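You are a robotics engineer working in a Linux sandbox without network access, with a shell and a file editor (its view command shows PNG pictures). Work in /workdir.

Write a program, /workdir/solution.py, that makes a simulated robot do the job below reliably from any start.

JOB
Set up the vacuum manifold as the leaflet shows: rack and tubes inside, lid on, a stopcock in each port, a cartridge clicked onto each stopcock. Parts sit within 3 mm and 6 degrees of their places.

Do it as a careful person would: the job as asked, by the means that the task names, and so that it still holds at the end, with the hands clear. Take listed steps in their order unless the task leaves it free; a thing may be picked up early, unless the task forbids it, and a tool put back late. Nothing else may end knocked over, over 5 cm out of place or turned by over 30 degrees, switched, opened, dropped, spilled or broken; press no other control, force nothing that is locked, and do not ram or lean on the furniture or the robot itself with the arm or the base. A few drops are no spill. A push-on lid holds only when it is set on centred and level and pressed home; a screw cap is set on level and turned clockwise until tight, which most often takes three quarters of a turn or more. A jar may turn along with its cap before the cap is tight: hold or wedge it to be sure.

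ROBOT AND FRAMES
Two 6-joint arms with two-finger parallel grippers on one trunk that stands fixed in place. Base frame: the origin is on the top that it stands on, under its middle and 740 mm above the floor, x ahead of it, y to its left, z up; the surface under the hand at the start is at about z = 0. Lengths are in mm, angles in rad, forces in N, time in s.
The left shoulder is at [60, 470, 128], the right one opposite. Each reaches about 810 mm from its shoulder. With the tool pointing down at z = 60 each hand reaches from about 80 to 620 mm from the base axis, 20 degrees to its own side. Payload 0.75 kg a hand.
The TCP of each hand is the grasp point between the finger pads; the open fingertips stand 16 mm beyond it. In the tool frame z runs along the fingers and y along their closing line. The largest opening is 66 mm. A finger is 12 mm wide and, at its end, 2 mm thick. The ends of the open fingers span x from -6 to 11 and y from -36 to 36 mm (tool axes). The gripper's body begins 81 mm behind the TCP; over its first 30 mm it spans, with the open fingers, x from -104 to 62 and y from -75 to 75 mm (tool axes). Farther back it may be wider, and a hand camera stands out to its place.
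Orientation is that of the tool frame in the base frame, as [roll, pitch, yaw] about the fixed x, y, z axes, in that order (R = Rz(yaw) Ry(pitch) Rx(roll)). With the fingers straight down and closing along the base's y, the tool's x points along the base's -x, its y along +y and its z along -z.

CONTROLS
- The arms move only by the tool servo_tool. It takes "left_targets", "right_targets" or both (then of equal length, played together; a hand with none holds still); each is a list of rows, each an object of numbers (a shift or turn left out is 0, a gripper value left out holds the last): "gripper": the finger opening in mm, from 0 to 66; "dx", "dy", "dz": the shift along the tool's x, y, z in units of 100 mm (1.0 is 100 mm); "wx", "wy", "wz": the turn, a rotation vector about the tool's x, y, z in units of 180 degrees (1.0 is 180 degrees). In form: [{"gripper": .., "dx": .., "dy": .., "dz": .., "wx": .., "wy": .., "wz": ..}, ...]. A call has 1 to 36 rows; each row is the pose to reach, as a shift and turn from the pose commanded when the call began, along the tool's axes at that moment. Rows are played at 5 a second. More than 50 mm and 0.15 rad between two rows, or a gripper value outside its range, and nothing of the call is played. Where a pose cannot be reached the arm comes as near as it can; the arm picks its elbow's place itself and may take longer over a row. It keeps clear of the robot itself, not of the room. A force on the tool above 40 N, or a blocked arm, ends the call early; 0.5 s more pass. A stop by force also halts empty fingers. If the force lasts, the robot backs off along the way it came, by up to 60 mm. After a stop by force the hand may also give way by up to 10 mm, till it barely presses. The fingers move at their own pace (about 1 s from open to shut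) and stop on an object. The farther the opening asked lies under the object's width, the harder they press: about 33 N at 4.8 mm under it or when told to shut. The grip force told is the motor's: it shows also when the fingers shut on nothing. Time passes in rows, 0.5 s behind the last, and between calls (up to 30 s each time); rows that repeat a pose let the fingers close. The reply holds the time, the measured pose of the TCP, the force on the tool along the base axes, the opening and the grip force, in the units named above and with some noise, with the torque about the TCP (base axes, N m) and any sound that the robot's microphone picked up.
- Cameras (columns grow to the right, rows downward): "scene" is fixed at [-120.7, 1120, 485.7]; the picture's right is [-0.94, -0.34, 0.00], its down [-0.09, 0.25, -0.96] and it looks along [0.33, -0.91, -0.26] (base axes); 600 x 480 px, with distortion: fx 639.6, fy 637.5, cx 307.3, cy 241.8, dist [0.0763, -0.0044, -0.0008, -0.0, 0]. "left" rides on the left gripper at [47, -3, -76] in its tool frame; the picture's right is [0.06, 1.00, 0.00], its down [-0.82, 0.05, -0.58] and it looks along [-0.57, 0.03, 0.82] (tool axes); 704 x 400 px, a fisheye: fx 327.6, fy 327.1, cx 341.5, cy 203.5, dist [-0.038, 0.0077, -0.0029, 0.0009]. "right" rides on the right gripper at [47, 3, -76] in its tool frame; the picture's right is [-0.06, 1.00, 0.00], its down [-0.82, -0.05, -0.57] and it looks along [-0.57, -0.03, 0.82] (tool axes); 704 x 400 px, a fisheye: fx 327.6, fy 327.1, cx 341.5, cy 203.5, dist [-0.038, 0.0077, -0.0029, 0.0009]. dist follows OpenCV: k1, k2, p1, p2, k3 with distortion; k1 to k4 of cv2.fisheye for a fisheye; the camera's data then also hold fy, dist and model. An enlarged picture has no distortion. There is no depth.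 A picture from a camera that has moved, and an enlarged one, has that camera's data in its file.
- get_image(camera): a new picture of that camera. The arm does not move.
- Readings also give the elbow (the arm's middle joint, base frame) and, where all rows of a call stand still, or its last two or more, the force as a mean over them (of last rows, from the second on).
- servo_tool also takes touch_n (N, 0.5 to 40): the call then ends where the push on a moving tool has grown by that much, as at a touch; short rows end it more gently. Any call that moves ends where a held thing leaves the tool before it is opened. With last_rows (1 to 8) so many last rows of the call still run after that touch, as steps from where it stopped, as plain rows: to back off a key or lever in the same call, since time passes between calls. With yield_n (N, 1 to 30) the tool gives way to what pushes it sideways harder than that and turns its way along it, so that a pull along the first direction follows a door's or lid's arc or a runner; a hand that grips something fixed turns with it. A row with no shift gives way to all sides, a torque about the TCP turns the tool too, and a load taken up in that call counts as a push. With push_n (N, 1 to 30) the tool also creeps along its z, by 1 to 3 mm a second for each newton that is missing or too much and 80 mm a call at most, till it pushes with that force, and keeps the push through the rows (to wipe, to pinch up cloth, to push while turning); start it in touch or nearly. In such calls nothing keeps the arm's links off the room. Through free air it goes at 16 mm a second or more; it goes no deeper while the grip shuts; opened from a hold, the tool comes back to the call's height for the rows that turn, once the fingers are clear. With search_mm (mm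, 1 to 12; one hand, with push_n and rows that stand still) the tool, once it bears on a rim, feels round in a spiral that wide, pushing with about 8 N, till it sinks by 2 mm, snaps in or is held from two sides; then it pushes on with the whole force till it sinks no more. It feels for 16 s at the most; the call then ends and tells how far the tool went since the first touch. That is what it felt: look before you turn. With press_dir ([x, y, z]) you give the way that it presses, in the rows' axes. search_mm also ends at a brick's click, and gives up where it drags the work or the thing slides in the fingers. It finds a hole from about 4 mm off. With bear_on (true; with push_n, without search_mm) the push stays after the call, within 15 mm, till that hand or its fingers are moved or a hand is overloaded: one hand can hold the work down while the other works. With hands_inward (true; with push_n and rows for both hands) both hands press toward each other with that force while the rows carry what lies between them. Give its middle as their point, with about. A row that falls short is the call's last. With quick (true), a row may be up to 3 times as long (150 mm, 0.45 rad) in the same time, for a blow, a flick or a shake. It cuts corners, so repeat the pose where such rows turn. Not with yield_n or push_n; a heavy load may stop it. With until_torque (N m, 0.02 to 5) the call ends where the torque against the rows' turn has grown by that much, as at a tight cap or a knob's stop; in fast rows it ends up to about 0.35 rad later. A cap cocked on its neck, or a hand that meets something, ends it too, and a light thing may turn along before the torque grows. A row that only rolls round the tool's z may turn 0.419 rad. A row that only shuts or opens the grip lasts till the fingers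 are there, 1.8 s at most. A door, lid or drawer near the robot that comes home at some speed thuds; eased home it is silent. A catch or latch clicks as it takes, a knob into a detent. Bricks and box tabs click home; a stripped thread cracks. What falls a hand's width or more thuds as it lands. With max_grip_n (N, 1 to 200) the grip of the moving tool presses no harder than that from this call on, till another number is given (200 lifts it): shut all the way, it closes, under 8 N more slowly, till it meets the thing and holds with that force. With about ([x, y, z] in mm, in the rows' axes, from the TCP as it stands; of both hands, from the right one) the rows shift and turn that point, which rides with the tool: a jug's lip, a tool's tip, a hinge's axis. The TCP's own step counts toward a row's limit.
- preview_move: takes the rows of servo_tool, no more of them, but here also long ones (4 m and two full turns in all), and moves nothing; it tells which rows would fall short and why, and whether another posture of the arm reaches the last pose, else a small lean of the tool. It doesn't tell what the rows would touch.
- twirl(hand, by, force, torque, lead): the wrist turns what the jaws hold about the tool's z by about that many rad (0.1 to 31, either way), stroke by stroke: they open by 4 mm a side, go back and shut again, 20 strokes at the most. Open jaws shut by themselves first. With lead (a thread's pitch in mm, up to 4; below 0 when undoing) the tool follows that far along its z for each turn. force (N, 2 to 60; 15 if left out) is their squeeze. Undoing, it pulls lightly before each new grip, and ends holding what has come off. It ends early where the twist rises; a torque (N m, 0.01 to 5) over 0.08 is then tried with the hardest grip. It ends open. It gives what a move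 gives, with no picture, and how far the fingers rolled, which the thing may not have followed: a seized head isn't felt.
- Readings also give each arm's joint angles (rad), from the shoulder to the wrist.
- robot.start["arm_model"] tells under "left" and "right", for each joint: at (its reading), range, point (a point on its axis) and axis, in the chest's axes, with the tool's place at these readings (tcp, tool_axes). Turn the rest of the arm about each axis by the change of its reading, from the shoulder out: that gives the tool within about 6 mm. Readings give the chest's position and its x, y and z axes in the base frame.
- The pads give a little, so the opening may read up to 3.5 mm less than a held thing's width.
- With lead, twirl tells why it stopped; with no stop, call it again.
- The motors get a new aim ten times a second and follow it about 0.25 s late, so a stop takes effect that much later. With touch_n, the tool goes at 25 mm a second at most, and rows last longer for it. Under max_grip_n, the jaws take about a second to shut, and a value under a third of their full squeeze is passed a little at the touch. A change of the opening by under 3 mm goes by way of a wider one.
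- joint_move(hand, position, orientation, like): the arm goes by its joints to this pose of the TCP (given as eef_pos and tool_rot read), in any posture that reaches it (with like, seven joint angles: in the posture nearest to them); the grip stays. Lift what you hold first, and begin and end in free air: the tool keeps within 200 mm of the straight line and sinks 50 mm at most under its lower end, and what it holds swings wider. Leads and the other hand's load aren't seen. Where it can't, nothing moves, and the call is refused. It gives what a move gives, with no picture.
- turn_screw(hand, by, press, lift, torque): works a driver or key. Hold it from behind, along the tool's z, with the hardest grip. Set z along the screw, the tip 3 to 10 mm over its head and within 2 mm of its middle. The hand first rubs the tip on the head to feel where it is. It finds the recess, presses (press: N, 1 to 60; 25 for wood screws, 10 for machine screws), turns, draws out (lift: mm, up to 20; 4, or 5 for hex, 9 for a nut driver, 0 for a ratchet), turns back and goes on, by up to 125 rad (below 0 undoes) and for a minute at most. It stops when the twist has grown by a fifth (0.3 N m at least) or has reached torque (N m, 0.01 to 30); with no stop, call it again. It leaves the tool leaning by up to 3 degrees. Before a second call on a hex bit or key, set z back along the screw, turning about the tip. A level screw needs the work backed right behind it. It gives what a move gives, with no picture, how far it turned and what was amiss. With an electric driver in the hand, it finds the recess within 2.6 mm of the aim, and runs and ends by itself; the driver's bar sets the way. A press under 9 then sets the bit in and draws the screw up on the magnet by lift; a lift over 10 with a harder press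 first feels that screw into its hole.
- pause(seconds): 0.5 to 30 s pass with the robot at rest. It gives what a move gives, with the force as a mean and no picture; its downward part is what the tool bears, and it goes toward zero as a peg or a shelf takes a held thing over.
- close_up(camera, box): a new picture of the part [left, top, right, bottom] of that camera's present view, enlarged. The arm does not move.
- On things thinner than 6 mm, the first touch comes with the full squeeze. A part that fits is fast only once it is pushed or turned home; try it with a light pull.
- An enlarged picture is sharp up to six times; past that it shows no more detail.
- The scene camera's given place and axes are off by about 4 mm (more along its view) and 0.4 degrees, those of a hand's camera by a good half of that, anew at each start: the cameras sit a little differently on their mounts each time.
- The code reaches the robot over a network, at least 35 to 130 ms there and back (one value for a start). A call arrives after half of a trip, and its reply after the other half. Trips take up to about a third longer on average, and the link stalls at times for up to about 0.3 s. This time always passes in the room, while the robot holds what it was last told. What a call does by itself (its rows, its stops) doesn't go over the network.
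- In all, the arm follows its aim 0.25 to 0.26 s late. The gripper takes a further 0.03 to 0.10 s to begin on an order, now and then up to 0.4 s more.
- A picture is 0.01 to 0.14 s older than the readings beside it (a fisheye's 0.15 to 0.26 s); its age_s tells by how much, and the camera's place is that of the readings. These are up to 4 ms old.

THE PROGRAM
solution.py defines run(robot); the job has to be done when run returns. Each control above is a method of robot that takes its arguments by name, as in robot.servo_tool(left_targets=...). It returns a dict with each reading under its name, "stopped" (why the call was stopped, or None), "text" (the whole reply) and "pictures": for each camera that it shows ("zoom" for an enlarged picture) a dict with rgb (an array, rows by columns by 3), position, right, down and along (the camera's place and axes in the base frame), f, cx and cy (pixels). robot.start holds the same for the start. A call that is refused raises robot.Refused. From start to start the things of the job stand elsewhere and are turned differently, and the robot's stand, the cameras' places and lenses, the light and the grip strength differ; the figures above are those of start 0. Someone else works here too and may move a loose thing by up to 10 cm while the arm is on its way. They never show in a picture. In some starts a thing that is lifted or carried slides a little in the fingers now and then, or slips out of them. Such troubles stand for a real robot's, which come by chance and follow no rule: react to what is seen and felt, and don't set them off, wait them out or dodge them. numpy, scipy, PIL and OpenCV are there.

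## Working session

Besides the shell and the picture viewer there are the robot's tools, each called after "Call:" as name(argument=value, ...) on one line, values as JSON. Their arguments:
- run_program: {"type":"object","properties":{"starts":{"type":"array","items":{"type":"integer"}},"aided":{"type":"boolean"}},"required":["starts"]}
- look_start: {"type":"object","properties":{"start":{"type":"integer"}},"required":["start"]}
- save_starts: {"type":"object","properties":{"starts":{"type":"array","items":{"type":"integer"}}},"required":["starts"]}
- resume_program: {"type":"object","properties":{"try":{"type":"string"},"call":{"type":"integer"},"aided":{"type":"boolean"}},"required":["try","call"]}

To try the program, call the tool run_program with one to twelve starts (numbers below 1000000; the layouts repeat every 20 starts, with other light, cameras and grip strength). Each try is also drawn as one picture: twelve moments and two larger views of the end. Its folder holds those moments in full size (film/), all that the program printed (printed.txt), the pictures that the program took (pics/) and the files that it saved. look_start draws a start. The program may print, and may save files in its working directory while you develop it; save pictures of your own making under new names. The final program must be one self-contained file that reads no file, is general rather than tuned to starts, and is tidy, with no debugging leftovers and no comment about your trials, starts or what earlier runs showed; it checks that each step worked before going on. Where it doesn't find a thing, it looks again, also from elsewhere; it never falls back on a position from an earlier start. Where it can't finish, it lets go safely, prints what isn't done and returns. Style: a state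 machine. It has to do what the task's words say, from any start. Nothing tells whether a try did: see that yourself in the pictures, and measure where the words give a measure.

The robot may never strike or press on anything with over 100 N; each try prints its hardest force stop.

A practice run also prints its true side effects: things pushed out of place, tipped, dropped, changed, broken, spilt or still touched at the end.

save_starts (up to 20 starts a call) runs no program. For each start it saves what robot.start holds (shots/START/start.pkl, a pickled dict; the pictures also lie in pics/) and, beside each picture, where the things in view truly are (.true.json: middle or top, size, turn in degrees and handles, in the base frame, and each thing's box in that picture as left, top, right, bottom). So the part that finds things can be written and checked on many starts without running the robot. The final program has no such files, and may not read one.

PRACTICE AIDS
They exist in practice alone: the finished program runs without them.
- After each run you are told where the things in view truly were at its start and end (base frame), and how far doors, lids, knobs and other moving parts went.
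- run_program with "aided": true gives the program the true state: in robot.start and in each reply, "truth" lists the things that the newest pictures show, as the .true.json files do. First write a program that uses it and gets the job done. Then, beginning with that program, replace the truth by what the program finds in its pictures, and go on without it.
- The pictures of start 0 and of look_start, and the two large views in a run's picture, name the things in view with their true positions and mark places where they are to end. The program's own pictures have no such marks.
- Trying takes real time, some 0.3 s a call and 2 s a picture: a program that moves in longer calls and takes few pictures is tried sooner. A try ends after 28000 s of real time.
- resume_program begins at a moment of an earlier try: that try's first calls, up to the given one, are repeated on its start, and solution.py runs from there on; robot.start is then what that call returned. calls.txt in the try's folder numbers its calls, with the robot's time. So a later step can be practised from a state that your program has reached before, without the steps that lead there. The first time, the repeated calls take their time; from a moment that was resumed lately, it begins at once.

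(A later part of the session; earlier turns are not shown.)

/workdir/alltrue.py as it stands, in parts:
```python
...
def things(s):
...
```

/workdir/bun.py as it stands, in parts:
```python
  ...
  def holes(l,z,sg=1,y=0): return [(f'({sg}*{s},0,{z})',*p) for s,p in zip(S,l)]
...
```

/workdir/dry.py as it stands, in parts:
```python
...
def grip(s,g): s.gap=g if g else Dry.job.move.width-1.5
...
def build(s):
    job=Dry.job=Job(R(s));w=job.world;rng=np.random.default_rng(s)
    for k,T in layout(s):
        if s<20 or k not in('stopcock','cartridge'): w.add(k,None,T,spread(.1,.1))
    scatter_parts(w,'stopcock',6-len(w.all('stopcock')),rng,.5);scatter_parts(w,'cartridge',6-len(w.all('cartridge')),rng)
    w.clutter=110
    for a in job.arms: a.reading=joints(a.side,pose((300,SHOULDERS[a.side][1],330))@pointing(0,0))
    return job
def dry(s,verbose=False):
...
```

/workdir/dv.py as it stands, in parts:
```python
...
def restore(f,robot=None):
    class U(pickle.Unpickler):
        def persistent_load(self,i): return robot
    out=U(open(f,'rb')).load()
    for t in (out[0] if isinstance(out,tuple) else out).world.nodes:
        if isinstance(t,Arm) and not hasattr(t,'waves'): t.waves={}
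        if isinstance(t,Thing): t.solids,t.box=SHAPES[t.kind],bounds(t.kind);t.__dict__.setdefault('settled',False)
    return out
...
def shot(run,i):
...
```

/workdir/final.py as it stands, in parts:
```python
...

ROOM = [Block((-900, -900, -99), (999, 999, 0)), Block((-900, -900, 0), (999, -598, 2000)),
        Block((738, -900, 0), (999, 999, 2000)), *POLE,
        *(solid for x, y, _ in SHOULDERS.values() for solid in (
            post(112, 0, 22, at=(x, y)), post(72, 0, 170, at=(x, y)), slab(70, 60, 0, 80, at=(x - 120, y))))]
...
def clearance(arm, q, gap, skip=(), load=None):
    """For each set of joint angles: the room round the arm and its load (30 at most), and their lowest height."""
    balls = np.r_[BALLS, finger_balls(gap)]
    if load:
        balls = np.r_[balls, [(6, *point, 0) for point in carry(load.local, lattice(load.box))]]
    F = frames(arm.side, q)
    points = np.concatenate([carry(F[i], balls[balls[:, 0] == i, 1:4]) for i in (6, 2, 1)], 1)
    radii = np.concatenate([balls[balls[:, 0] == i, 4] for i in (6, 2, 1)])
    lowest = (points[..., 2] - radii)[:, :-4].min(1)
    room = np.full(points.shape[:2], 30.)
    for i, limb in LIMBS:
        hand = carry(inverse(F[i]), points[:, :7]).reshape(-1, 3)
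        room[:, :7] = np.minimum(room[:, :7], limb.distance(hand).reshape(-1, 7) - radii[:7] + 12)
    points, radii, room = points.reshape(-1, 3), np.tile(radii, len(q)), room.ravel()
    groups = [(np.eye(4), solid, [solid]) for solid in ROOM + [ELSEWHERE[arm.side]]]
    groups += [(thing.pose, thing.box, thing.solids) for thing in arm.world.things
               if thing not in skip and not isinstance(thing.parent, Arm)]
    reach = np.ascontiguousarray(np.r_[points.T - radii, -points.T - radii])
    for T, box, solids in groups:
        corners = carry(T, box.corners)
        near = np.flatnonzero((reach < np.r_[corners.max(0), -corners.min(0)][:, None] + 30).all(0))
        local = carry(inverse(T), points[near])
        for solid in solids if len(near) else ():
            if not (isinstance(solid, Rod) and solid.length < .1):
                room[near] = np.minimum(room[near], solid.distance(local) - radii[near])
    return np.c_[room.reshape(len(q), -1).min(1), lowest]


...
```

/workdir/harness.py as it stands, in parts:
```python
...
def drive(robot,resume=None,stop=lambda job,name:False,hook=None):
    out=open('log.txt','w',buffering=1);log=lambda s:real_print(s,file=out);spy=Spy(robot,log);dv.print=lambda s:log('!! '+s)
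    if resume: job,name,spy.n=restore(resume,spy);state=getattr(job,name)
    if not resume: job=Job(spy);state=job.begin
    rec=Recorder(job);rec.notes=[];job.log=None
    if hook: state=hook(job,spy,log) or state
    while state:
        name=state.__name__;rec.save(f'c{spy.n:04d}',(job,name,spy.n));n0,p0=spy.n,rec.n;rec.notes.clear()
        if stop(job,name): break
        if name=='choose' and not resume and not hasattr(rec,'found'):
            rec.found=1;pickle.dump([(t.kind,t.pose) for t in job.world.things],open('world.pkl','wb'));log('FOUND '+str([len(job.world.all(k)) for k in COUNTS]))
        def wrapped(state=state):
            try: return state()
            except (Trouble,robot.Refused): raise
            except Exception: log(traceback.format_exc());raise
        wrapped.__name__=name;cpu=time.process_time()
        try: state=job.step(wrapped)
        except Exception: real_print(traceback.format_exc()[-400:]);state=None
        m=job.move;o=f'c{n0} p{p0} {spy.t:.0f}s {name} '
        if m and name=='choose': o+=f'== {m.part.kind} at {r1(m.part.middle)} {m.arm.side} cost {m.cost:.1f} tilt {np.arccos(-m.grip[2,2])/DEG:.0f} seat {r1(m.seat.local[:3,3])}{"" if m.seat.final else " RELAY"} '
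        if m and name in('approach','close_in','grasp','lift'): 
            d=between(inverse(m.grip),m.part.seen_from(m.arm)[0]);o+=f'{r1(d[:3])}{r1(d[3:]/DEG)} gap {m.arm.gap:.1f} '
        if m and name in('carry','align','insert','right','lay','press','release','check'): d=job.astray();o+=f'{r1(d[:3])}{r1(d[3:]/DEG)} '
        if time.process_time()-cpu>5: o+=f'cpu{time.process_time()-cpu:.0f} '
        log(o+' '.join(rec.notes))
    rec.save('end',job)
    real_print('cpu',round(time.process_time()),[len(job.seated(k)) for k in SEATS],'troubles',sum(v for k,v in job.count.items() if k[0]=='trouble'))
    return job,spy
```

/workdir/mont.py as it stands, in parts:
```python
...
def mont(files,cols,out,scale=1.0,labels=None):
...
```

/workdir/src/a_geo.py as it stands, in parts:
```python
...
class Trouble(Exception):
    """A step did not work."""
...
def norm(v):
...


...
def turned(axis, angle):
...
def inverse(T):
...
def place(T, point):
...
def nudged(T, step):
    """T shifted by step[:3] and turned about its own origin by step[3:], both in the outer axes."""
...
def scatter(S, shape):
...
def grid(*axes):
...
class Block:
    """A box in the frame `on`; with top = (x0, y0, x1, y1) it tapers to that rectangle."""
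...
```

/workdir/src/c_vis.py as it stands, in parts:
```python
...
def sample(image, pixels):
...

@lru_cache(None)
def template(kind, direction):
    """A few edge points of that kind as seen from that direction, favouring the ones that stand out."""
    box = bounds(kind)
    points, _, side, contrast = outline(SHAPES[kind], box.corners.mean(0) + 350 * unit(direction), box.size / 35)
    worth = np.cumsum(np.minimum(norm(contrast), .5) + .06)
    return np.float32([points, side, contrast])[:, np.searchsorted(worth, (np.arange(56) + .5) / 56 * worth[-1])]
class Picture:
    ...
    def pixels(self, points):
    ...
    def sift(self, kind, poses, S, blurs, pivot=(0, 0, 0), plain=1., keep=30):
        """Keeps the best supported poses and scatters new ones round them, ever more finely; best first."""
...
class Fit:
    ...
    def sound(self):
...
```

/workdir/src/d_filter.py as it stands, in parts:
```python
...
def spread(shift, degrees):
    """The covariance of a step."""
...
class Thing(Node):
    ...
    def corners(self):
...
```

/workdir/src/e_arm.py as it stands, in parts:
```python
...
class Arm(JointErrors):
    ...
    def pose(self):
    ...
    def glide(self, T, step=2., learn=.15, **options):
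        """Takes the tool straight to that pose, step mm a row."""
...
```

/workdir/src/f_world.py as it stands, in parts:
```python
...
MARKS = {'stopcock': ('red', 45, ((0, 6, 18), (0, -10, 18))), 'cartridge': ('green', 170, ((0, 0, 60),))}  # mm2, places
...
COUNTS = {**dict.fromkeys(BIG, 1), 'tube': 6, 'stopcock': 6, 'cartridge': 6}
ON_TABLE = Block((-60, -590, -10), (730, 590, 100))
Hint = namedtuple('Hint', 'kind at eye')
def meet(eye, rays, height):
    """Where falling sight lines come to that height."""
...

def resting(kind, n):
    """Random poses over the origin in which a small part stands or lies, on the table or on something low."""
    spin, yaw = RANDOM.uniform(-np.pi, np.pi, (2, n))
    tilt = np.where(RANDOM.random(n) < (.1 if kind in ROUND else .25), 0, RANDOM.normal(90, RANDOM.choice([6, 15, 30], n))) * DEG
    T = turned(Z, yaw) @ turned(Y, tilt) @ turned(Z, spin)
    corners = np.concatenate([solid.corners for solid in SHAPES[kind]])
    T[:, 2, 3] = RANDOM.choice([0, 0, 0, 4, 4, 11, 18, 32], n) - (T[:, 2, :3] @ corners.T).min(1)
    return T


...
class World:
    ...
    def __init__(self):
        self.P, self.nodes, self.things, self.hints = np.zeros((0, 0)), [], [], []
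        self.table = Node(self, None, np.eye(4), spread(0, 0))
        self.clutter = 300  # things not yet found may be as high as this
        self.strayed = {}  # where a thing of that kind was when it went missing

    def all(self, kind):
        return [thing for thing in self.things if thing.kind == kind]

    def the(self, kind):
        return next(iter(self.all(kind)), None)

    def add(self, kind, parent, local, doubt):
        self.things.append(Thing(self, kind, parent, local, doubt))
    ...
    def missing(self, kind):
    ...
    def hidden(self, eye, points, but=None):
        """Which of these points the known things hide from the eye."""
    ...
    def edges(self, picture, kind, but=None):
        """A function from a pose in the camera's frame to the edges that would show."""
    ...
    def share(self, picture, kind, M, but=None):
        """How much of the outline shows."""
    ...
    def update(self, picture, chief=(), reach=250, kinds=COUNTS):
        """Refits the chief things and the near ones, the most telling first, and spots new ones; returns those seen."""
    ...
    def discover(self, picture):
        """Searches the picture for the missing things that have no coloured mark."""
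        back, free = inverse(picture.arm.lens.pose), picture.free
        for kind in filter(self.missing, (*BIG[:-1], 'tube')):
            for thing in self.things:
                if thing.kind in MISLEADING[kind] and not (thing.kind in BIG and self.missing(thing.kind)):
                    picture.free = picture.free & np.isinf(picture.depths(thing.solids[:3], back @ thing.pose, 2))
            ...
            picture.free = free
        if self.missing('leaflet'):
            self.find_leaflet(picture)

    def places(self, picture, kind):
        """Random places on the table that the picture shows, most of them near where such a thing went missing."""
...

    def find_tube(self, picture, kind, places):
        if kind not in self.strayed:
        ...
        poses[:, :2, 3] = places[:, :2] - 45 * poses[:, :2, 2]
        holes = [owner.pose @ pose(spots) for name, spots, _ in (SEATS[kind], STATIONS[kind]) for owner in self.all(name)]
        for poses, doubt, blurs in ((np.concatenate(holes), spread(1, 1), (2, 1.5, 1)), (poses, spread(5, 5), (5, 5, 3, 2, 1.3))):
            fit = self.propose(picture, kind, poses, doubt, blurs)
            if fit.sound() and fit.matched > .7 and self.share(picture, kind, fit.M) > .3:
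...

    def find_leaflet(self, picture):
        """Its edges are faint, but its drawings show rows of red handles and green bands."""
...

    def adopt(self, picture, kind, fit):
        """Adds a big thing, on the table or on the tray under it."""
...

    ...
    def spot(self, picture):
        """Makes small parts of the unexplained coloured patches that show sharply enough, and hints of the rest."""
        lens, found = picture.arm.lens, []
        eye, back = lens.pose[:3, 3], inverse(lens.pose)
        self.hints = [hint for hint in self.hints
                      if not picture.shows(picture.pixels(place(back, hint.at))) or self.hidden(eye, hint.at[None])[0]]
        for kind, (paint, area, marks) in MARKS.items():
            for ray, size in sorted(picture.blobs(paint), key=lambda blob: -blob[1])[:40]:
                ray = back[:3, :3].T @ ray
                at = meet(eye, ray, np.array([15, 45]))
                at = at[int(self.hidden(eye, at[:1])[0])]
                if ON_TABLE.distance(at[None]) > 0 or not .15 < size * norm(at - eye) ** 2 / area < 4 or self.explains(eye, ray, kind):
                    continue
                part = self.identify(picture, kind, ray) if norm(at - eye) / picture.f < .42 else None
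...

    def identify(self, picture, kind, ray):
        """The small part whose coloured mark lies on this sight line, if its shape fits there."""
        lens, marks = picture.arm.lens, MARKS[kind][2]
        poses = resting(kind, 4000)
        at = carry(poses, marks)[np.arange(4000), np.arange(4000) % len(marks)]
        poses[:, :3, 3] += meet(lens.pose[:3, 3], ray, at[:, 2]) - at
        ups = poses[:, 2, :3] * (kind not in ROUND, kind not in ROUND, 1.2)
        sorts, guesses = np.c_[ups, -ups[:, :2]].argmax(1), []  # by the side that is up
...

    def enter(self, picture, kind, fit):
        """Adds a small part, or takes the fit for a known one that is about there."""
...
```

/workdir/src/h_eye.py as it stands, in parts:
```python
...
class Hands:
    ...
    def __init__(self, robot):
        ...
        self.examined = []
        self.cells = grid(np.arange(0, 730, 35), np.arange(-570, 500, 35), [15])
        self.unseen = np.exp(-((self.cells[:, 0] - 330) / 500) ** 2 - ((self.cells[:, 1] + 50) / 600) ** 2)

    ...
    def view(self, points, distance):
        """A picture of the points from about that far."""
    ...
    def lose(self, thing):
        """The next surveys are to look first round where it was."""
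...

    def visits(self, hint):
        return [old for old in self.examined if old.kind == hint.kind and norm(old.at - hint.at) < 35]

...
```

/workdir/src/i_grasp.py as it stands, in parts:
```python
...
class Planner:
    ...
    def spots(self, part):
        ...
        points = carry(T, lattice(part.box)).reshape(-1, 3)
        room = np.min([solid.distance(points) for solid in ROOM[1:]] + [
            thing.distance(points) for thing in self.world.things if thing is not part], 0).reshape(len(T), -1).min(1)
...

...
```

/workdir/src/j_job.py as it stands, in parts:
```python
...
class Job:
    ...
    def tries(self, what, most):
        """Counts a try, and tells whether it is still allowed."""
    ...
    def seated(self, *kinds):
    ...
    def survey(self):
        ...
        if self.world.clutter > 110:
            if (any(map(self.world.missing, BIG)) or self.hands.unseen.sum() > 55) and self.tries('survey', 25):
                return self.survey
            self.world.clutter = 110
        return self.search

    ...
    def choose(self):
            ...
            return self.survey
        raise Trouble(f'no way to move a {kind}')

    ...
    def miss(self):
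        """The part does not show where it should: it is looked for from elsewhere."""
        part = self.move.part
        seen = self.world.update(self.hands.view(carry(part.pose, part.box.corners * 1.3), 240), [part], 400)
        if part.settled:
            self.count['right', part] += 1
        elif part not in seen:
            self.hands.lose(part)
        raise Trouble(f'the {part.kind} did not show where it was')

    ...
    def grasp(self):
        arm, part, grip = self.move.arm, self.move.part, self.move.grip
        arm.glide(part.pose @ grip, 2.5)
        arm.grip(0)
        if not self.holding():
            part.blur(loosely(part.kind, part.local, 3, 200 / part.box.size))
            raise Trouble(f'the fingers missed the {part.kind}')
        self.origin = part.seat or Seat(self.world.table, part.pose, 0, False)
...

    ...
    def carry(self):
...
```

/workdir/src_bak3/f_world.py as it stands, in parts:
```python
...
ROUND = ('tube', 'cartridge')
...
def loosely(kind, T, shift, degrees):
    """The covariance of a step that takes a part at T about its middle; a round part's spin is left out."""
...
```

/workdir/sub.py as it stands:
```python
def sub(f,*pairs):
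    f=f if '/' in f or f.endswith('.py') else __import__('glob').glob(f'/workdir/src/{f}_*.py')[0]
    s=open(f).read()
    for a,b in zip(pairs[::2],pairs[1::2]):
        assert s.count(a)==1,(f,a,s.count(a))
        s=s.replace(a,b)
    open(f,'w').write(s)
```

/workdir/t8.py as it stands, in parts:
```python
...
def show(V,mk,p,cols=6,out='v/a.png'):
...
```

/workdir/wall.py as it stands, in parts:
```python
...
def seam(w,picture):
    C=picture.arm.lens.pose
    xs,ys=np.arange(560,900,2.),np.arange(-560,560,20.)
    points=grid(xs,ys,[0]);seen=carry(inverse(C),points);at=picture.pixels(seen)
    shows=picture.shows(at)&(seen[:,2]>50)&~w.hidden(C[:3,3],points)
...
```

View /workdir/v/a.png

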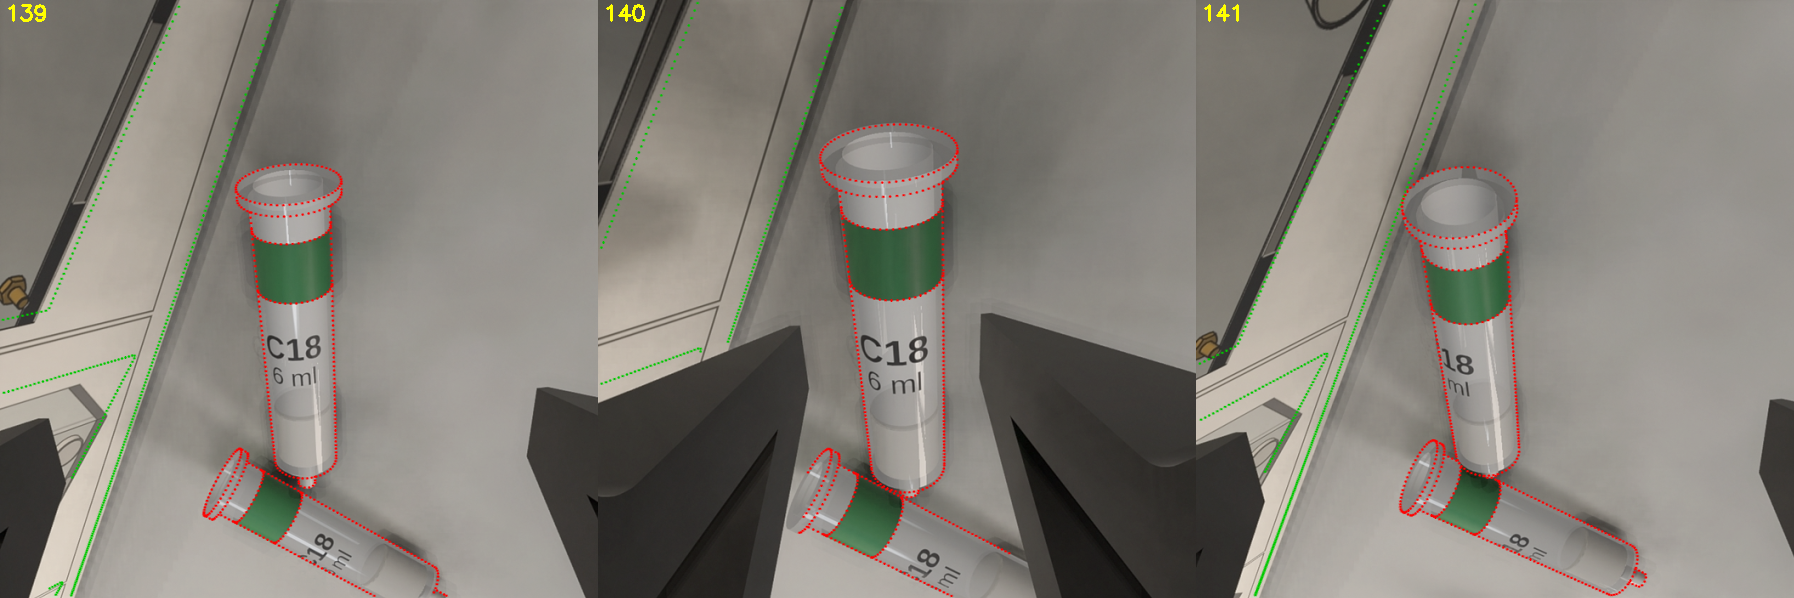

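```bash
cd /workdir; cat > /tmp/e.py <<'EOF'
from sub import sub
sub('g','''ROOM = [Block((-900, -900, -99), (999, 999, 0)), Block((-900, -900, 0), (999, -598, 2000)),
        Block((738, -900, 0), (999, 999, 2000)), *POLE,
        *(solid''','''ROOM = [Block((-900, -900, -99), (999, 999, 0)), Block((-900, -900, 0), (999, -598, 2000)), *POLE,
        *(solid''','for solid in ROOM + [ELSEWHERE[arm.side]]]','for solid in ROOM + [arm.world.wall, ELSEWHERE[arm.side]]]')
sub('i','for solid in ROOM[1:]] + [','for solid in ROOM[1:] + [self.world.wall]] + [')
sub('f','(730, 590, 100))','(800, 590, 100))',
'''        self.strayed = {}  # where a thing of that kind was when it went missing
''','''        self.strayed = {}  # where a thing of that kind was when it went missing
        self.seams = []  # the x at which the far wall was seen to meet the table top

    @property
    def wall(self):
        """Till the far wall has been seen, it is taken to be right behind the things."""
        x = np.median(self.seams[-3:]) - 8 if self.seams else max([520] + [thing.corners[:, 0].max() for thing in self.things])
        return Block((x, -900, 0), (2000, 999, 2000))
''',
'''        if self.missing('leaflet'):
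            self.find_leaflet(picture)
''','''        if self.missing('leaflet'):
            self.find_leaflet(picture)
        self.find_seam(picture)
''',
'''    def adopt(self, picture, kind, fit):''','''    def find_seam(self, picture):
        """The far wall meets the table top in a dark line along y."""
        C, xs = picture.arm.lens.pose, np.arange(520, 1000, 2)
        points = grid(xs, np.arange(-560, 560, 20), [0])
        at = picture.pixels(carry(inverse(C), points))
        shows = picture.shows(at) & ~self.hidden(C[:3, 3], points)
        light = np.where(shows, np.log(sample(picture.levels[0], at)[:, 0] + 15), np.nan).reshape(len(xs), -1)
        darker = np.tanh((np.minimum(light[:-12], light[12:]) - light[6:-6]) / .15)
        score = np.nansum(darker, 1) / (np.isfinite(darker).sum(1) + 4)
        if score.max() > .6:
            self.seams.append(xs[6 + score.argmax()])

    def adopt(self, picture, kind, fit):''',
'''        holes = [owner.pose @ pose(spots) for name, spots, _ in (SEATS[kind], STATIONS[kind]) for owner in self.all(name)]
        for poses, doubt, blurs in ((np.concatenate(holes), spread(1, 1), (2, 1.5, 1)), (poses, spread(5, 5), (5, 5, 3, 2, 1.3))):
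''','''        holes = np.array(self.holes(kind, SEATS) + self.holes(kind, STATIONS))
        for poses, doubt, blurs in ((holes, spread(1, 1), (2, 1.5, 1)), (poses, spread(5, 5), (5, 5, 3, 2, 1.3))):
''',
'''    def find_tube(self, picture, kind, places):''','''    def holes(self, kind, table):
        """The poses that such a part has in its seats, or in its stations."""
        name, spots, _ = table[kind]
        return [owner.pose @ pose(spot) for owner in self.all(name) for spot in spots]

    def find_tube(self, picture, kind, places):''',
'''        poses = resting(kind, 4000)
        at = carry(poses, marks)[np.arange(4000), np.arange(4000) % len(marks)]
        poses[:, :3, 3] += meet(lens.pose[:3, 3], ray, at[:, 2]) - at
''','''        eye, back = lens.pose[:3, 3], inverse(lens.pose)
        poses = resting(kind, 4000)
        at = carry(poses, marks)[np.arange(4000), np.arange(4000) % len(marks)]
        poses[:, :3, 3] += meet(eye, ray, at[:, 2]) - at

        def sideways(poses):  # seen end on, a round part is only circles, which fit too much
            return poses[(np.abs(poses[:, :3, 2] @ back[:3, :3] @ ray) < .92) | (kind not in ROUND)]

        poses = sideways(back @ poses)
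''')
EOF
echo; sed -n '/def identify/,/def enter/p' src/f_world.py
```

```text
    def identify(self, picture, kind, ray):
        """The small part whose coloured mark lies on this sight line, if its shape fits there."""
        lens, marks = picture.arm.lens, MARKS[kind][2]
        poses = resting(kind, 4000)
        at = carry(poses, marks)[np.arange(4000), np.arange(4000) % len(marks)]
        poses[:, :3, 3] += meet(lens.pose[:3, 3], ray, at[:, 2]) - at
        ups = poses[:, 2, :3] * (kind not in ROUND, kind not in ROUND, 1.2)
        sorts, guesses = np.c_[ups, -ups[:, :2]].argmax(1), []  # by the side that is up
        keep = 60 // len(set(sorts))
        for sort in set(sorts):
            rough = picture.sift(kind, inverse(lens.pose) @ poses[sorts == sort], spread((1.2, 1.2, 5), 6), (2, 2, 1.4, 1), marks[0], .15, keep)
            for flip in pose(marks[0]) @ turned(Y, [0, np.pi]) @ pose(np.negative(marks[0])):
                guesses.append(picture.sift(kind, rough[:3 * keep] @ flip, spread((.4, .4, 3), 3.5), (1, 1, .7, .5), marks[0], 1, keep)[0])
        fits = [Fit(picture, self.edges(picture, kind), M, M, loosely(kind, M, 5, 8), (7, 4, 3))
                for M in picture.sift(kind, np.array(guesses), None, (.5,))[:3]]
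        fit = max(fits, key=lambda fit: fit.merit * (1 + .08 * (lens.pose @ fit.M)[2, 2] * (kind not in ROUND)))
        return self.enter(picture, kind, fit) if fit.sound() and self.share(picture, kind, fit.M) > .6 else None

    def enter(self, picture, kind, fit):
```

```bash
cd /workdir; cp -r src /tmp/src_old; python - <<'EOF'
s=open('/tmp/e.py').read()
i=s.index(""",
'''        poses = resting(kind, 4000)""")
open('/tmp/e.py','w').write(s[:i]+')\n')
EOF
python /tmp/e.py; cat > /tmp/e2.py <<'EOF'
from sub import sub
s=open('/workdir/src/f_world.py').read()
a,b=s.index('    def identify(self'),s.index('    def enter(self')
s=s[:a]+'''    def identify(self, picture, kind, ray):
        """The small part whose coloured mark lies on this sight line, if its shape fits there."""
        C, marks = picture.arm.lens.pose, MARKS[kind][2]

        def telling(poses, most):  # seen end on, a round part is only circles, which fit too much
            return poses[(np.abs(poses[:, :3, 2] @ (ray @ C[:3, :3])) < most) | (kind not in ROUND)]

        poses = resting(kind, 4000)
        at = carry(poses, marks)[np.arange(4000), np.arange(4000) % len(marks)]
        poses[:, :3, 3] += meet(C[:3, 3], ray, at[:, 2]) - at
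        poses = telling(inverse(C) @ poses, .88)
        ups = (C @ poses)[:, 2, :3] * (kind not in ROUND, kind not in ROUND, 1.2)
        sorts, guesses = np.c_[ups, -ups[:, :2]].argmax(1), []  # by the side that is up
        keep = 60 // len(set(sorts))
        for sort in set(sorts):
            rough = picture.sift(kind, poses[sorts == sort], spread((1.2, 1.2, 5), 6), (2, 2, 1.4, 1), marks[0], .15, keep)
            for flip in pose(marks[0]) @ turned(Y, [0, np.pi]) @ pose(np.negative(marks[0])):
                fine = picture.sift(kind, rough[:3 * keep] @ flip, spread((.4, .4, 3), 3.5), (1, 1, .7, .5), marks[0], 1, keep)
                guesses += list(telling(fine, .93)[:1])
        guesses = list(picture.sift(kind, np.array(guesses), None, (.5,))[:3]) if guesses else []
        for T in self.holes(kind, STATIONS) * (kind in ROUND):
            miss = meet(C[:3, 3], ray, place(T, marks[0])[2]) - place(T, marks[0])
            if norm(miss) < 16:
                poses = inverse(C) @ nudged(T, scatter(spread(3, 1), 300) + np.r_[miss / 2, 0 * Z])
                guesses.append(picture.sift(kind, poses, spread(1, 1), (1.4, 1, .7, .5), marks[0], .3)[0])
        fits = [Fit(picture, self.edges(picture, kind), M, M, loosely(kind, M, 5, 8), (7, 4, 3)) for M in guesses]
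        fit = max(fits, key=lambda fit: fit.merit * (1 + .08 * (C @ fit.M)[2, 2] * (kind not in ROUND)), default=None)
        return self.enter(picture, kind, fit) if fit and fit.sound() and self.share(picture, kind, fit.M) > .55 else None

'''+s[b:]
open('/workdir/src/f_world.py','w').write(s)
sub('h','np.arange(0, 730, 35)','np.arange(0, 780, 35)')
EOF
python /tmp/e2.py
cat > idset2.py <<'EOF'
from harness import *
L={'034_start116':range(9,17),'034_start119':[*range(9,18),*range(207,233)],'034_start120':range(8,16),'034_start118':range(9,16),'033_start111':range(12,18),'033_start112':range(11,16),'033_start109':[31]}
cases=[]
for run,ii in L.items():
    for i in ii:
        job,a,p,pic=shot(run,i);w=job.world;w.seams=[]
        if pic.f<600: continue
        w.spot=lambda p:[];w.update(pic,(),380);del w.spot
        w.things=[t for t in w.things if t.kind not in MARKS or t.parent];w.hints=[];rays=[]
        w.identify=lambda pic,kind,ray:rays.append((kind,ray));w.spot(pic);del w.identify
        rays=[r for r in rays if r[0]=='cartridge']
        if rays: cases.append((run,i,a.reading,[n.local for n in w.nodes],rays))
pickle.dump(cases,open('idsC.pkl','wb'));print(len(cases),sum(len(c[-1]) for c in cases))
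EOF
python - <<'EOF'
s=open('/workdir/dv.py').read()
s=s.replace("    for t in (out[0] if isinstance(out,tuple) else out).world.nodes:","    (out[0] if isinstance(out,tuple) else out).world.__dict__.setdefault('seams',[746])\n    for t in (out[0] if isinstance(out,tuple) else out).world.nodes:")
open('/workdir/dv.py','w').write(s)
EOF
export OMP_NUM_THREADS=1; python idset2.py; rm -f /tmp/id_*.pkl; (SRC=/workdir/snap/034 python idtest.py old C & python idtest.py new C; wait); python idtest.py new
```

```text
46 61
old cpu per call 0.54
new cpu per call 0.61
new | stopcock 0 findable 0 right 0 wrong 0 | cartridge 61 findable 55 right 53 wrong 0
old | stopcock 0 findable 0 right 0 wrong 0 | cartridge 61 findable 55 right 27 wrong 4
```

```bash
cd /workdir; sed -e 's/xs,ys=np.arange(560,900,2.),np.arange(-560,560,20.)/xs,ys=np.arange(-720,-480,2.),np.arange(150,620,15.)/' -e 's/points=grid(xs,ys,\[0\])/points=grid(xs,ys,[0])[:,[1,0,2]]/' -e 's/ps\[-6:\]/ps[-5:]/' wall.py > wall2.py; OMP_NUM_THREADS=1 python wall2.py | cut -c1-130
```

```text
032_start100 [487] [299] -634:0.73/-0.01(n13) -634:0.76/-0.03(n17)
032_start101 [532] [349] -708:0.00/0.00(n0) -636:0.76/0.02(n13) -636:0.67/-0.02(n9)
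032_start102 [530] [344] -638:0.68/-0.01(n24) -636:0.75/-0.04(n17)
032_start103 [533] [345] -642:0.78/-0.01(n19) -636:0.30/-0.02(n27) -636:0.74/0.04(n14)
032_start104 [530] [342] -628:0.58/0.01(n6) -634:0.69/0.06(n12)
032_start105 [481] [294] 
032_start107 [532] [349] -638:0.74/-0.02(n16) -634:0.77/0.04(n19)
032_start108 [583] [402] -526:0.10/0.09(n5) -708:0.00/0.00(n0) -662:0.06/0.01(n8)
033_start106 [584] [398] 
033_start109 [474] [289] -638:0.81/-0.02(n23) -640:0.35/-0.01(n19) -638:0.79/-0.02(n16) -708:0.00/0.00(n0)
033_start110 [525] [345] -638:0.74/-0.02(n14) -708:0.00/0.00(n0) -634:0.17/0.00(n1) -636:0.75/-0.01(n20)
033_start111 [528] [346] -634:0.69/-0.01(n9) -634:0.78/-0.00(n31) -638:0.64/-0.01(n12)
033_start112 [515] [342] -686:0.82/-0.03(n25) -688:0.67/-0.03(n12)
033_start113 [527] [345] -638:0.64/0.00(n10) -640:0.72/-0.01(n15) -642:0.30/-0.02(n28) -638:0.82/-0.03(n23)
033_start114 [530] [344] -642:0.77/-0.02(n25) -640:0.76/-0.04(n18)
033_start115 [583] [398] -708:0.00/0.00(n0) -688:0.67/-0.02(n15)
034_start116 [526] [339] -636:0.76/0.04(n14) -636:0.75/0.06(n16)
034_start117 [481] [294] -638:0.69/-0.02(n10) -708:0.01/-0.04(n6) -708:0.00/0.00(n0)
034_start118 [434] [247] -560:0.01/0.00(n1) -640:0.81/0.00(n32) -638:0.77/-0.03(n29)
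034_start119 [526] [339] -632:0.80/-0.03(n23) -642:0.56/0.01(n12) -640:0.52/0.00(n5)
034_start120 [494] [305] -638:0.82/-0.01(n19) -638:0.85/-0.02(n22) -638:0.71/-0.02(n14)
034_start121 [530] [346] -708:0.00/0.00(n0) -640:0.81/0.00(n23) -642:0.72/-0.00(n11) -640:0.81/-0.04(n28)
034_start122 [529] [346] -708:0.00/0.00(n0) -640:0.63/-0.02(n26) -640:0.54/-0.01(n21)
034_start123 [533] [344] -708:0.00/0.00(n0) -498:0.03/0.00(n4) -638:0.50/-0.01(n7) -648:0.16/-0.02(n23)
```

```bash
cd /workdir; cat > q.py <<'EOF'
from harness import *
import re
fs=[];lab=[]
for run in ('034_start120','033_start112','034_start118','033_start115','032_start102','033_start109'):
    ps=[int(l.split()[1][1:]) for l in open(f'runs/{run}/log.txt') if re.match(r'c\d+ p\d+ \d+s survey',l)][:14];best=None
    for p in ps[-6:]:
        job,a,pp,pic=shot(run,p);w=job.world
        n=pic.shows(pic.pixels(carry(inverse(a.lens.pose),grid(np.arange(300,700,20),[-640],[0])))).sum()
        if not best or n>best[0]: best=n,p
    job,a,pp,pic=shot(run,best[1]);w=job.world;w.update(pic,(),900,[k for k in BIG if not w.missing(k)])
    img=pp['rgb'][...,::-1].copy()
    for y,col in((-598,(0,0,255)),(-638,(0,255,0))):
        for q in pic.pixels(carry(inverse(a.lens.pose),grid(np.arange(100,700,40),[y],[0]))): cv2.circle(img,(int(q[0]),int(q[1])),2,col,-1)
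    fs.append(f'/tmp/o{len(fs):02d}.png');cv2.imwrite(fs[-1],cv2.resize(img,None,fx=.85,fy=.85));lab.append(run)
mont(fs,3,'v/a.png',1,lab)
EOF
python q.py
```

```text
(no output)
```

View /workdir/v/a.png

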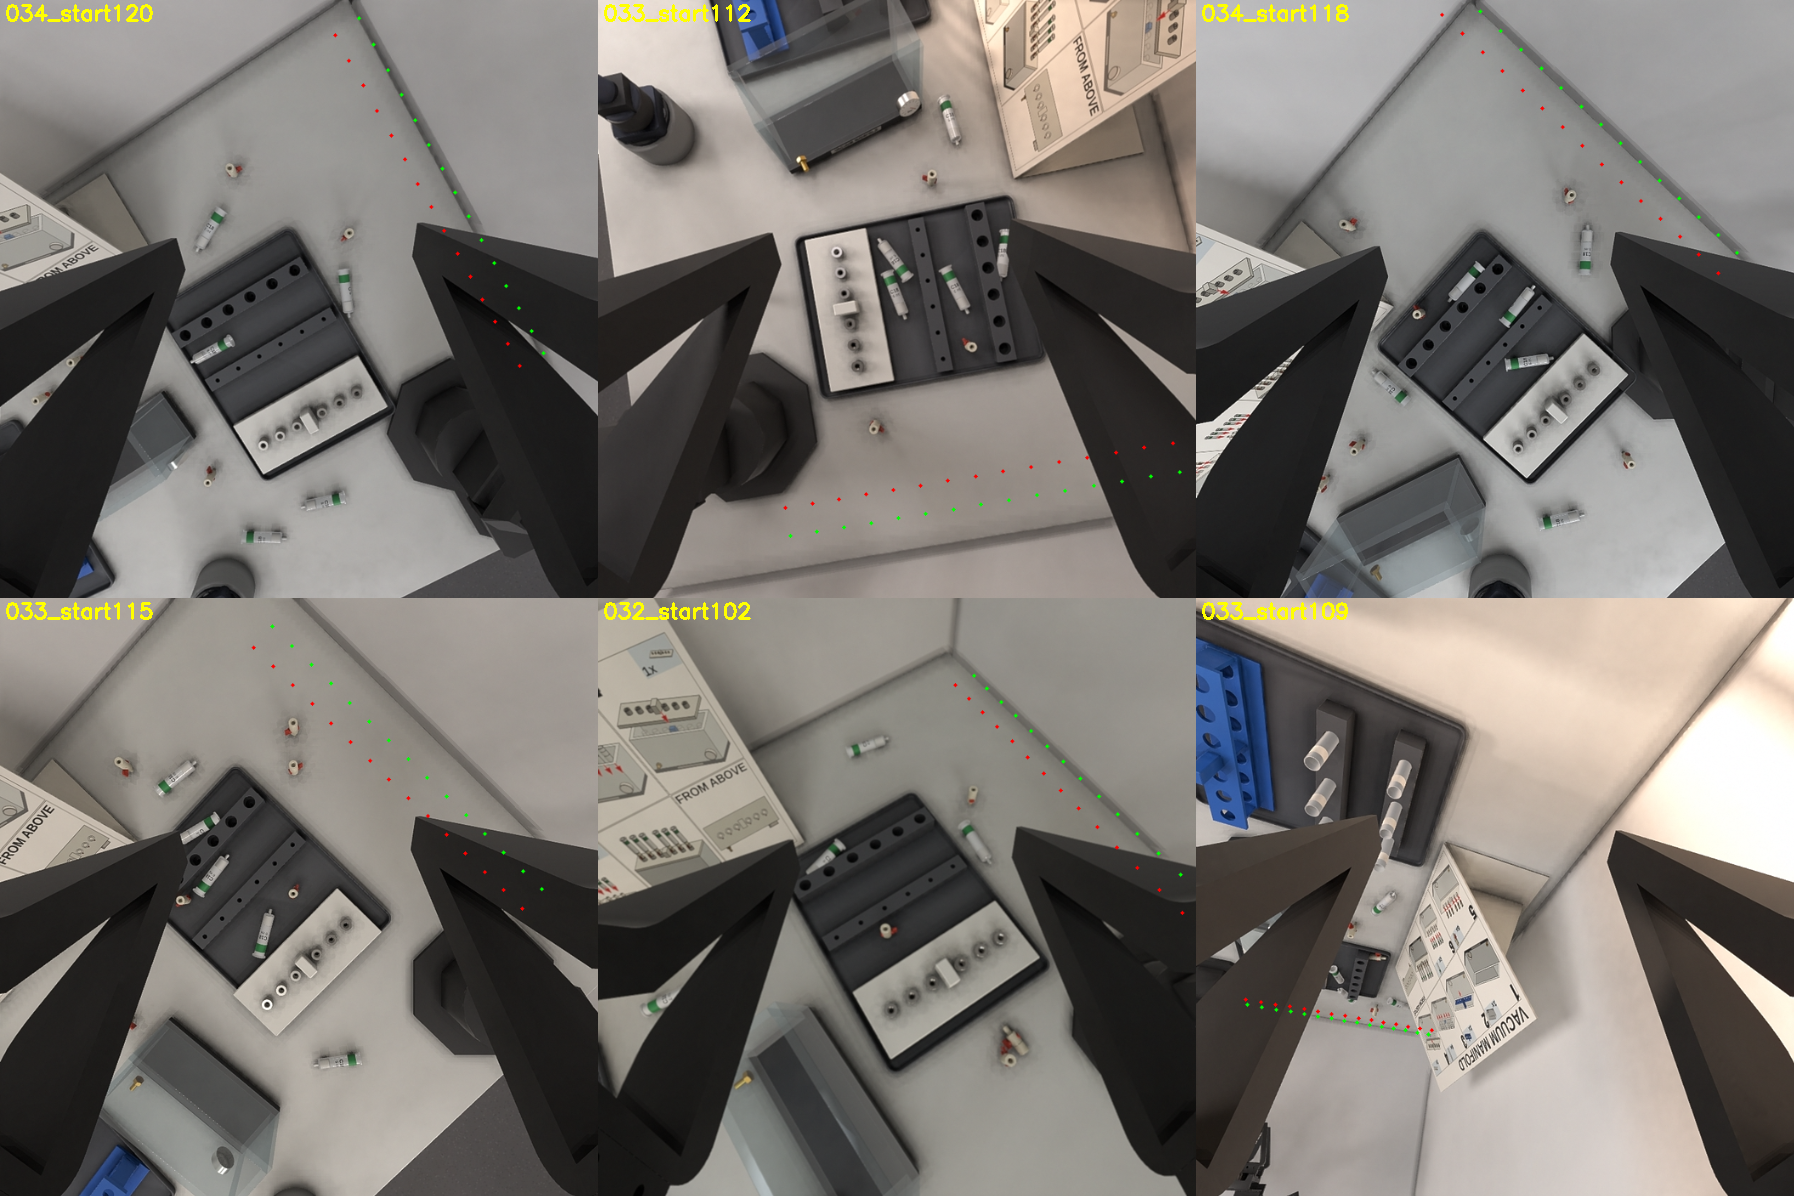

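```bash
cd /workdir; cat > /tmp/e.py <<'EOF'
from sub import sub
sub('g','''ROOM = [Block((-900, -900, -99), (999, 999, 0)), Block((-900, -900, 0), (999, -598, 2000)), *POLE,
''','''ROOM = [Block((-900, -900, -99), (999, 999, 0)), *POLE,
''','ROOM + [arm.world.wall, ELSEWHERE[arm.side]]]','ROOM + arm.world.walls() + [ELSEWHERE[arm.side]]]')
sub('i','ROOM[1:] + [self.world.wall]]','ROOM[1:] + self.world.walls()]')
sub('f','ON_TABLE = Block((-60, -590, -10), (800, 590, 100))','''ON_TABLE = Block((-60, -680, -10), (800, 590, 100))
WALLS = {0: 520, -90: 585}  # the bearings of the walls, in degrees, and how near they can be''',
'''        self.seams = []  # the x at which the far wall was seen to meet the table top

    @property
    def wall(self):
        """Till the far wall has been seen, it is taken to be right behind the things."""
        x = np.median(self.seams[-3:]) - 8 if self.seams else max([520] + [thing.corners[:, 0].max() for thing in self.things])
        return Block((x, -900, 0), (2000, 999, 2000))
''','''        self.seams = {bearing: [] for bearing in WALLS}  # how far away each wall was seen to meet the table top

    def walls(self):
        """A wall that has not been seen is taken to be right behind the things."""
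        return [wall(bearing, int(np.median(seams[-3:]) - 10 if seams else max(
            [WALLS[bearing]] + [(thing.corners @ turned(Z, bearing * DEG)[:3, 0]).max() for thing in self.things])))
            for bearing, seams in self.seams.items()]
''',
'''        self.find_seam(picture)
''','''        for bearing in WALLS:
            self.find_seam(picture, bearing)
''','''    def find_seam(self, picture):
        """The far wall meets the table top in a dark line along y."""
        C, xs = picture.arm.lens.pose, np.arange(520, 1000, 2)
        points = grid(xs, np.arange(-560, 560, 20), [0])
''','''    def find_seam(self, picture, bearing):
        """A wall meets the table top in a dark line."""
        C, distances = picture.arm.lens.pose, np.arange(WALLS[bearing] - 12, 1000, 2)
        points = carry(turned(Z, bearing * DEG), grid(distances, np.arange(-560 * (not bearing), 600, 20), [0]))
''','np.nan).reshape(len(xs), -1)','np.nan).reshape(len(distances), -1)','self.seams.append(xs[6 + score.argmax()])','self.seams[bearing].append(distances[6 + score.argmax()])',
'''def resting(kind, n):''','''@lru_cache(None)
def wall(bearing, distance):
    return Block((distance, -2000, 0), (2000, 2000, 2000), on=turned(Z, bearing * DEG))


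def resting(kind, n):''')
sub('h','np.arange(-570, 500, 35)','np.arange(-605, 500, 35)',
'''    def visits(self, hint):''','''    def review(self, part):
        """Looks at a part from a new side; unless it is down in its seat, it is lost if it does not show."""
        picture = self.view(carry(part.pose, part.box.corners * 1.3), 240)
        if part not in self.world.update(picture, [part], 400) and not part.settled:
            self.lose(part)

    def visits(self, hint):''')
sub('j','''            if (any(map(self.world.missing, BIG)) or self.hands.unseen.sum() > 55) and self.tries('survey', 25):
                return self.survey
''','''            unsure = self.hands.unseen.sum() > 60 or min(map(len, self.world.seams.values())) < 2
            if self.tries('survey', 25 if any(map(self.world.missing, BIG)) else 18 * unsure):
                return self.survey
''',
'''        part = self.move.part
        seen = self.world.update(self.hands.view(carry(part.pose, part.box.corners * 1.3), 240), [part], 400)
        if part.settled:
            self.count['right', part] += 1
        elif part not in seen:
            self.hands.lose(part)
        raise''','''        part = self.move.part
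        self.count['right', part] += part.settled
        self.hands.review(part)
        raise''',
'''        raise Trouble(f'no way to move a {kind}')''','''        for part in set(world.all(kind)) - set(self.seated(kind)):
            self.hands.review(part)
        raise Trouble(f'no way to move a {kind}')''',
'''        arm.glide(part.pose @ grip, 2.5)
        arm.grip(0)
''','''        arm.glide(part.pose @ grip, 2.5)
        if norm((arm.pose - part.pose @ grip)[:3, 3]) > 6:
            raise Trouble(f'the fingers did not get round the {part.kind}')
        arm.grip(0)
''')
s=open('/workdir/dv.py').read().replace("setdefault('seams',[746])","setdefault('seams',{0:[744],-90:[638]})");open('/workdir/dv.py','w').write(s)
s=open('/workdir/dry.py').read().replace("    w.clutter=110\n","    w.clutter=110;w.seams={0:[w.the('parts tray').pose[0,3]+398],-90:[638]}\n");open('/workdir/dry.py','w').write(s)
s=open('/workdir/harness.py').read().replace("log('FOUND '+str([len(job.world.all(k)) for k in COUNTS]))","log('FOUND '+str([len(job.world.all(k)) for k in COUNTS])+str({k:[int(x) for x in v] for k,v in job.world.seams.items()}))");open('/workdir/harness.py','w').write(s)
EOF
python /tmp/e.py; cat > q.py <<'EOF'
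from harness import *
import re
for d in sorted(glob.glob('runs/03[234]*'))[int(sys.argv[1])::2]:
    run=d[5:];seams={0:[],-90:[]}
    ps=[int(l.split()[1][1:]) for l in open(d+'/log.txt') if re.match(r'c\d+ p\d+ \d+s survey',l)]
    ps=[p for i,p in enumerate(ps) if p==i]
    for p in ps:
        job,a,pp,pic=shot(run,p);w=job.world;w.seams=seams
        w.update(pic,(),900,[k for k in BIG if not w.missing(k)])
        for b in WALLS: w.find_seam(pic,b)
    print(run,len(ps),{k:[int(x) for x in v] for k,v in seams.items()},flush=True)
EOF
export OMP_NUM_THREADS=1; python q.py 0 & python q.py 1; wait
```

```text
032_start100 8 {0: [690, 704, 692, 694, 696], -90: [639, 635, 637]}
032_start101 9 {0: [526, 748, 752, 748, 746], -90: [637, 639, 635, 637]}
032_start103 7 {0: [532, 746, 748, 742], -90: [639, 641]}
032_start102 12 {0: [744, 746, 744, 744, 742, 744, 744], -90: [631, 637, 637, 637]}
032_start104 8 {0: [744, 742, 742], -90: [631, 627, 635]}
032_start107 10 {0: [742, 748, 748, 748, 746], -90: [637, 637, 635]}
032_start105 26 {0: [702, 692, 700, 700, 692, 698, 694, 690, 690, 694, 692, 690, 692, 692, 690, 694], -90: [631, 633, 633, 635, 635, 635]}
033_start106 9 {0: [798, 800, 798, 798], -90: [679, 677, 681, 685]}
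032_start108 8 {0: [788, 790], -90: [677, 687]}
033_start110 9 {0: [524, 746, 740, 744, 746, 740], -90: [641, 639, 639]}
033_start112 8 {0: [744, 742, 738], -90: [685, 687]}
033_start109 26 {0: [684, 690, 684, 694, 686, 692, 686, 686, 686, 694, 694, 694, 684, 686, 688, 696, 684], -90: [637, 637, 639, 639, 639, 639, 639, 637]}
033_start114 9 {0: [740, 746, 734], -90: [639, 641, 641, 641]}
033_start111 8 {0: [742, 746, 746, 742], -90: [635]}
034_start116 9 {0: [746, 738, 748, 742], -90: [643, 637, 637]}
034_start118 9 {0: [650, 644, 646, 646], -90: [641, 639, 637]}
033_start113 9 {0: [748, 748, 742, 744], -90: [641, 637]}
034_start120 8 {0: [698, 700, 708], -90: [639, 639, 637]}
033_start115 9 {0: [578, 798, 798, 796], -90: [689, 689, 687]}
034_start122 8 {0: [742, 744], -90: [631]}
034_start117 10 {0: [690, 690, 690, 690, 690], -90: [639]}
034_start119 12 {0: [760, 746, 742, 742, 742], -90: [619, 627, 627, 627, 633]}
034_start121 26 {0: [748, 746, 742, 744, 746, 748, 752, 744, 744, 744, 746, 746], -90: [645, 645, 639, 641, 639, 639, 637, 641]}
034_start123 10 {0: [744, 744, 748, 744, 742], -90: [639, 639]}
```

```bash
cd /workdir; for r in 034_start121 033_start109 032_start105; do grep -E ' survey|FOUND' runs/$r/log.txt | head -28 | cut -c1-120; done
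```

```text
c4 p0 14s survey cpu7 finge*+9 NEW:tube 75 NEW:lid90 NEW:tank94
c6 p1 23s survey finge*+10 tank+8 lid+9 tT+7 NEW:parts61 NEW:rack92
c8 p2 36s survey finge*+9 lid+9 pT+6 rack+8
c11 p3 46s survey tank+7 pT-5(c0.5l0.5s0) tT+8 NEW:leafl70
c14 p4 53s survey rack+9 tank+9 lid+9 pT+6 tT+8
c16 p5 61s survey finge*+10 pT+6
c19 p6 66s survey lid+8 rack+10 tank+8 pT-5(c0.5l0.3s0)
c21 p7 79s survey tank+9 tT+8 pT-3(c0.3l0.3s0) rack+10 leafl+7
c24 p8 90s survey lid+9 rack+8 tank+8 leafl+7 NEW:parts74
c27 p9 96s survey tank+8 lid+9 rack+8 pT+7 tT+8 leafl+8
c29 p10 102s survey lid+8 tank+8 pT+8 rack+9
c31 p11 107s survey lid+9 pT+7 tank+9 leafl+7
c33 p12 120s survey tT+9 rack+8 tank+9 leafl+8
c36 p13 132s survey tank+8 rack+8 lid+8 pT+7 tT+8 leafl-5(c0.5l0.2s0)
c39 p14 137s survey tank+7 lid+9 pT+7 rack+8 tT+6 leafl+7
c41 p15 145s survey tank+9 tT+9
c44 p16 152s survey lid+8 rack+6 tank+8 pT+7 tT+7 leafl+6
c47 p17 157s survey lid+9 rack-5(c0.6l0.7s0) tank+7 tT+7 leafl+7
c49 p18 166s survey tank+9 tT+8 leafl+7
c52 p19 176s survey lid+9 tank+8 rack+9 pT+7
c55 p20 188s survey pT+7 tank-3(c0.3l0.3s0) tT+7 leafl+6
c58 p21 194s survey lid+7 rack+9 tT+7 tank+8
c60 p22 202s survey 
c63 p23 207s survey lid+9 rack+8 pT+7 tank+8 leafl+7
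c65 p24 218s survey tT+8 tank+8 leafl+8
c68 p25 228s survey tank+8 pT+9 leafl+8 lid+9
FOUND [1, 1, 1, 1, 1, 1, 6, 6, 6]
c4 p0 11s survey cpu10 finge*+8 NEW:tube 73 NEW:rack88 NEW:lid90
c6 p1 23s survey finge*+10 lid+7 rack+8 tT+7 NEW:parts84 NEW:leafl69
c8 p2 35s survey finge*+9 lid+8 pT+8 rack+8 tT+9
c11 p3 40s survey finge*+8 rack+9 lid+9 tT+9
c13 p4 47s survey pT+6 lid+8 tT+7 leafl+7
c15 p5 60s survey pT+8 tT+6 leafl+7
c18 p6 72s survey lid+9 pT+6
c21 p7 84s survey lid+9 rack+9 tT+8
c24 p8 89s survey rack+10 tT+9
c26 p9 102s survey lid+7 pT+7
c29 p10 112s survey rack+6 tT+7 pT+9 leafl+8
c32 p11 123s survey pT+7 lid+9 tT+6 leafl+8
c35 p12 134s survey pT+7 leafl+8
c38 p13 144s survey lid+9 rack+9 pT+8 tT+9
c41 p14 152s survey 
c44 p15 161s survey lid+9 rack+9 tT+8 pT+8 leafl+8
c47 p16 173s survey lid+8 pT+8
c50 p17 185s survey rack+9 tT+8
c53 p18 191s survey tT+6 leafl+7
c55 p19 199s survey 
c58 p20 210s survey rack+10 tT+9 leafl+8
c61 p21 223s survey tT+8 pT+6 rack+6 leafl+7
c64 p22 230s survey lid+8 rack+9 pT+8 tT+7
c66 p23 238s survey pT+8 tT+8 leafl+8 lid+10
c68 p24 249s survey rack+9 tT+8 leafl+8
c71 p25 260s survey pT+9 lid+9 leafl+8
FOUND [1, 1, 1, 1, 0, 1, 6, 6, 6]
c98 p40 334s survey pT+9 tT+6 leafl+7
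c4 p0 11s survey cpu9 finge*+10
c6 p1 22s survey finge*+9 tT+8 pT+9 lid+9 rack+9
c8 p2 34s survey finge*+10 leafl+6 tT+8 pT+9 lid+8 rack-5(c0.3l0.3s0)
c11 p3 48s survey leafl+7 tT+8 rack+9
c14 p4 61s survey finge*+8 leafl+6 pT+6 lid+7
c17 p5 72s survey tT+6 pT+8 lid+8 rack+9
c20 p6 83s survey leafl+8 pT-6(c0.6l0.3s1) lid+9
c23 p7 96s survey leafl+7 tT+7 pT+8 rack+9
c26 p8 111s survey leafl+7 tT+8 pT+7 lid+9 rack+7
c29 p9 125s survey leafl+8 tT+9 pT+9 rack+9
c32 p10 137s survey leafl+7 tT+8 pT+7 lid+10
c35 p11 149s survey leafl+8 tT+8 rack-5(c0.5l0.4s0)
c38 p12 157s survey leafl+8 tT+8 rack+8
c40 p13 165s survey leafl+7 tT+7 rack-4(c0.2l0.6s0)
c42 p14 176s survey leafl+7 pT+8 lid+8
c45 p15 186s survey leafl+7 pT+6 lid+9
c47 p16 192s survey leafl+8 tT+8 pT+7
c49 p17 200s survey leafl+7 tT+7 pT+7 rack+7
c51 p18 214s survey leafl+9 tT+8 rack+10
c54 p19 222s survey leafl+7 tT+6 pT+9 rack-5(c0.3l0.5s0)
c56 p20 226s survey leafl+7 tT+6 pT+8
c58 p21 233s survey leafl+8 tT+8 rack+9
c60 p22 243s survey leafl+8 pT+7
c63 p23 248s survey leafl+7 tT+8 pT+7 lid+9 rack+8
c65 p24 254s survey leafl+6 pT+7 lid+8
c67 p25 268s survey tT+8 rack+10
FOUND [1, 1, 1, 1, 0, 1, 6, 4, 5]
c92 p39 332s survey leafl+8 tT+7 pT+8 lid+8 rack+8
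```

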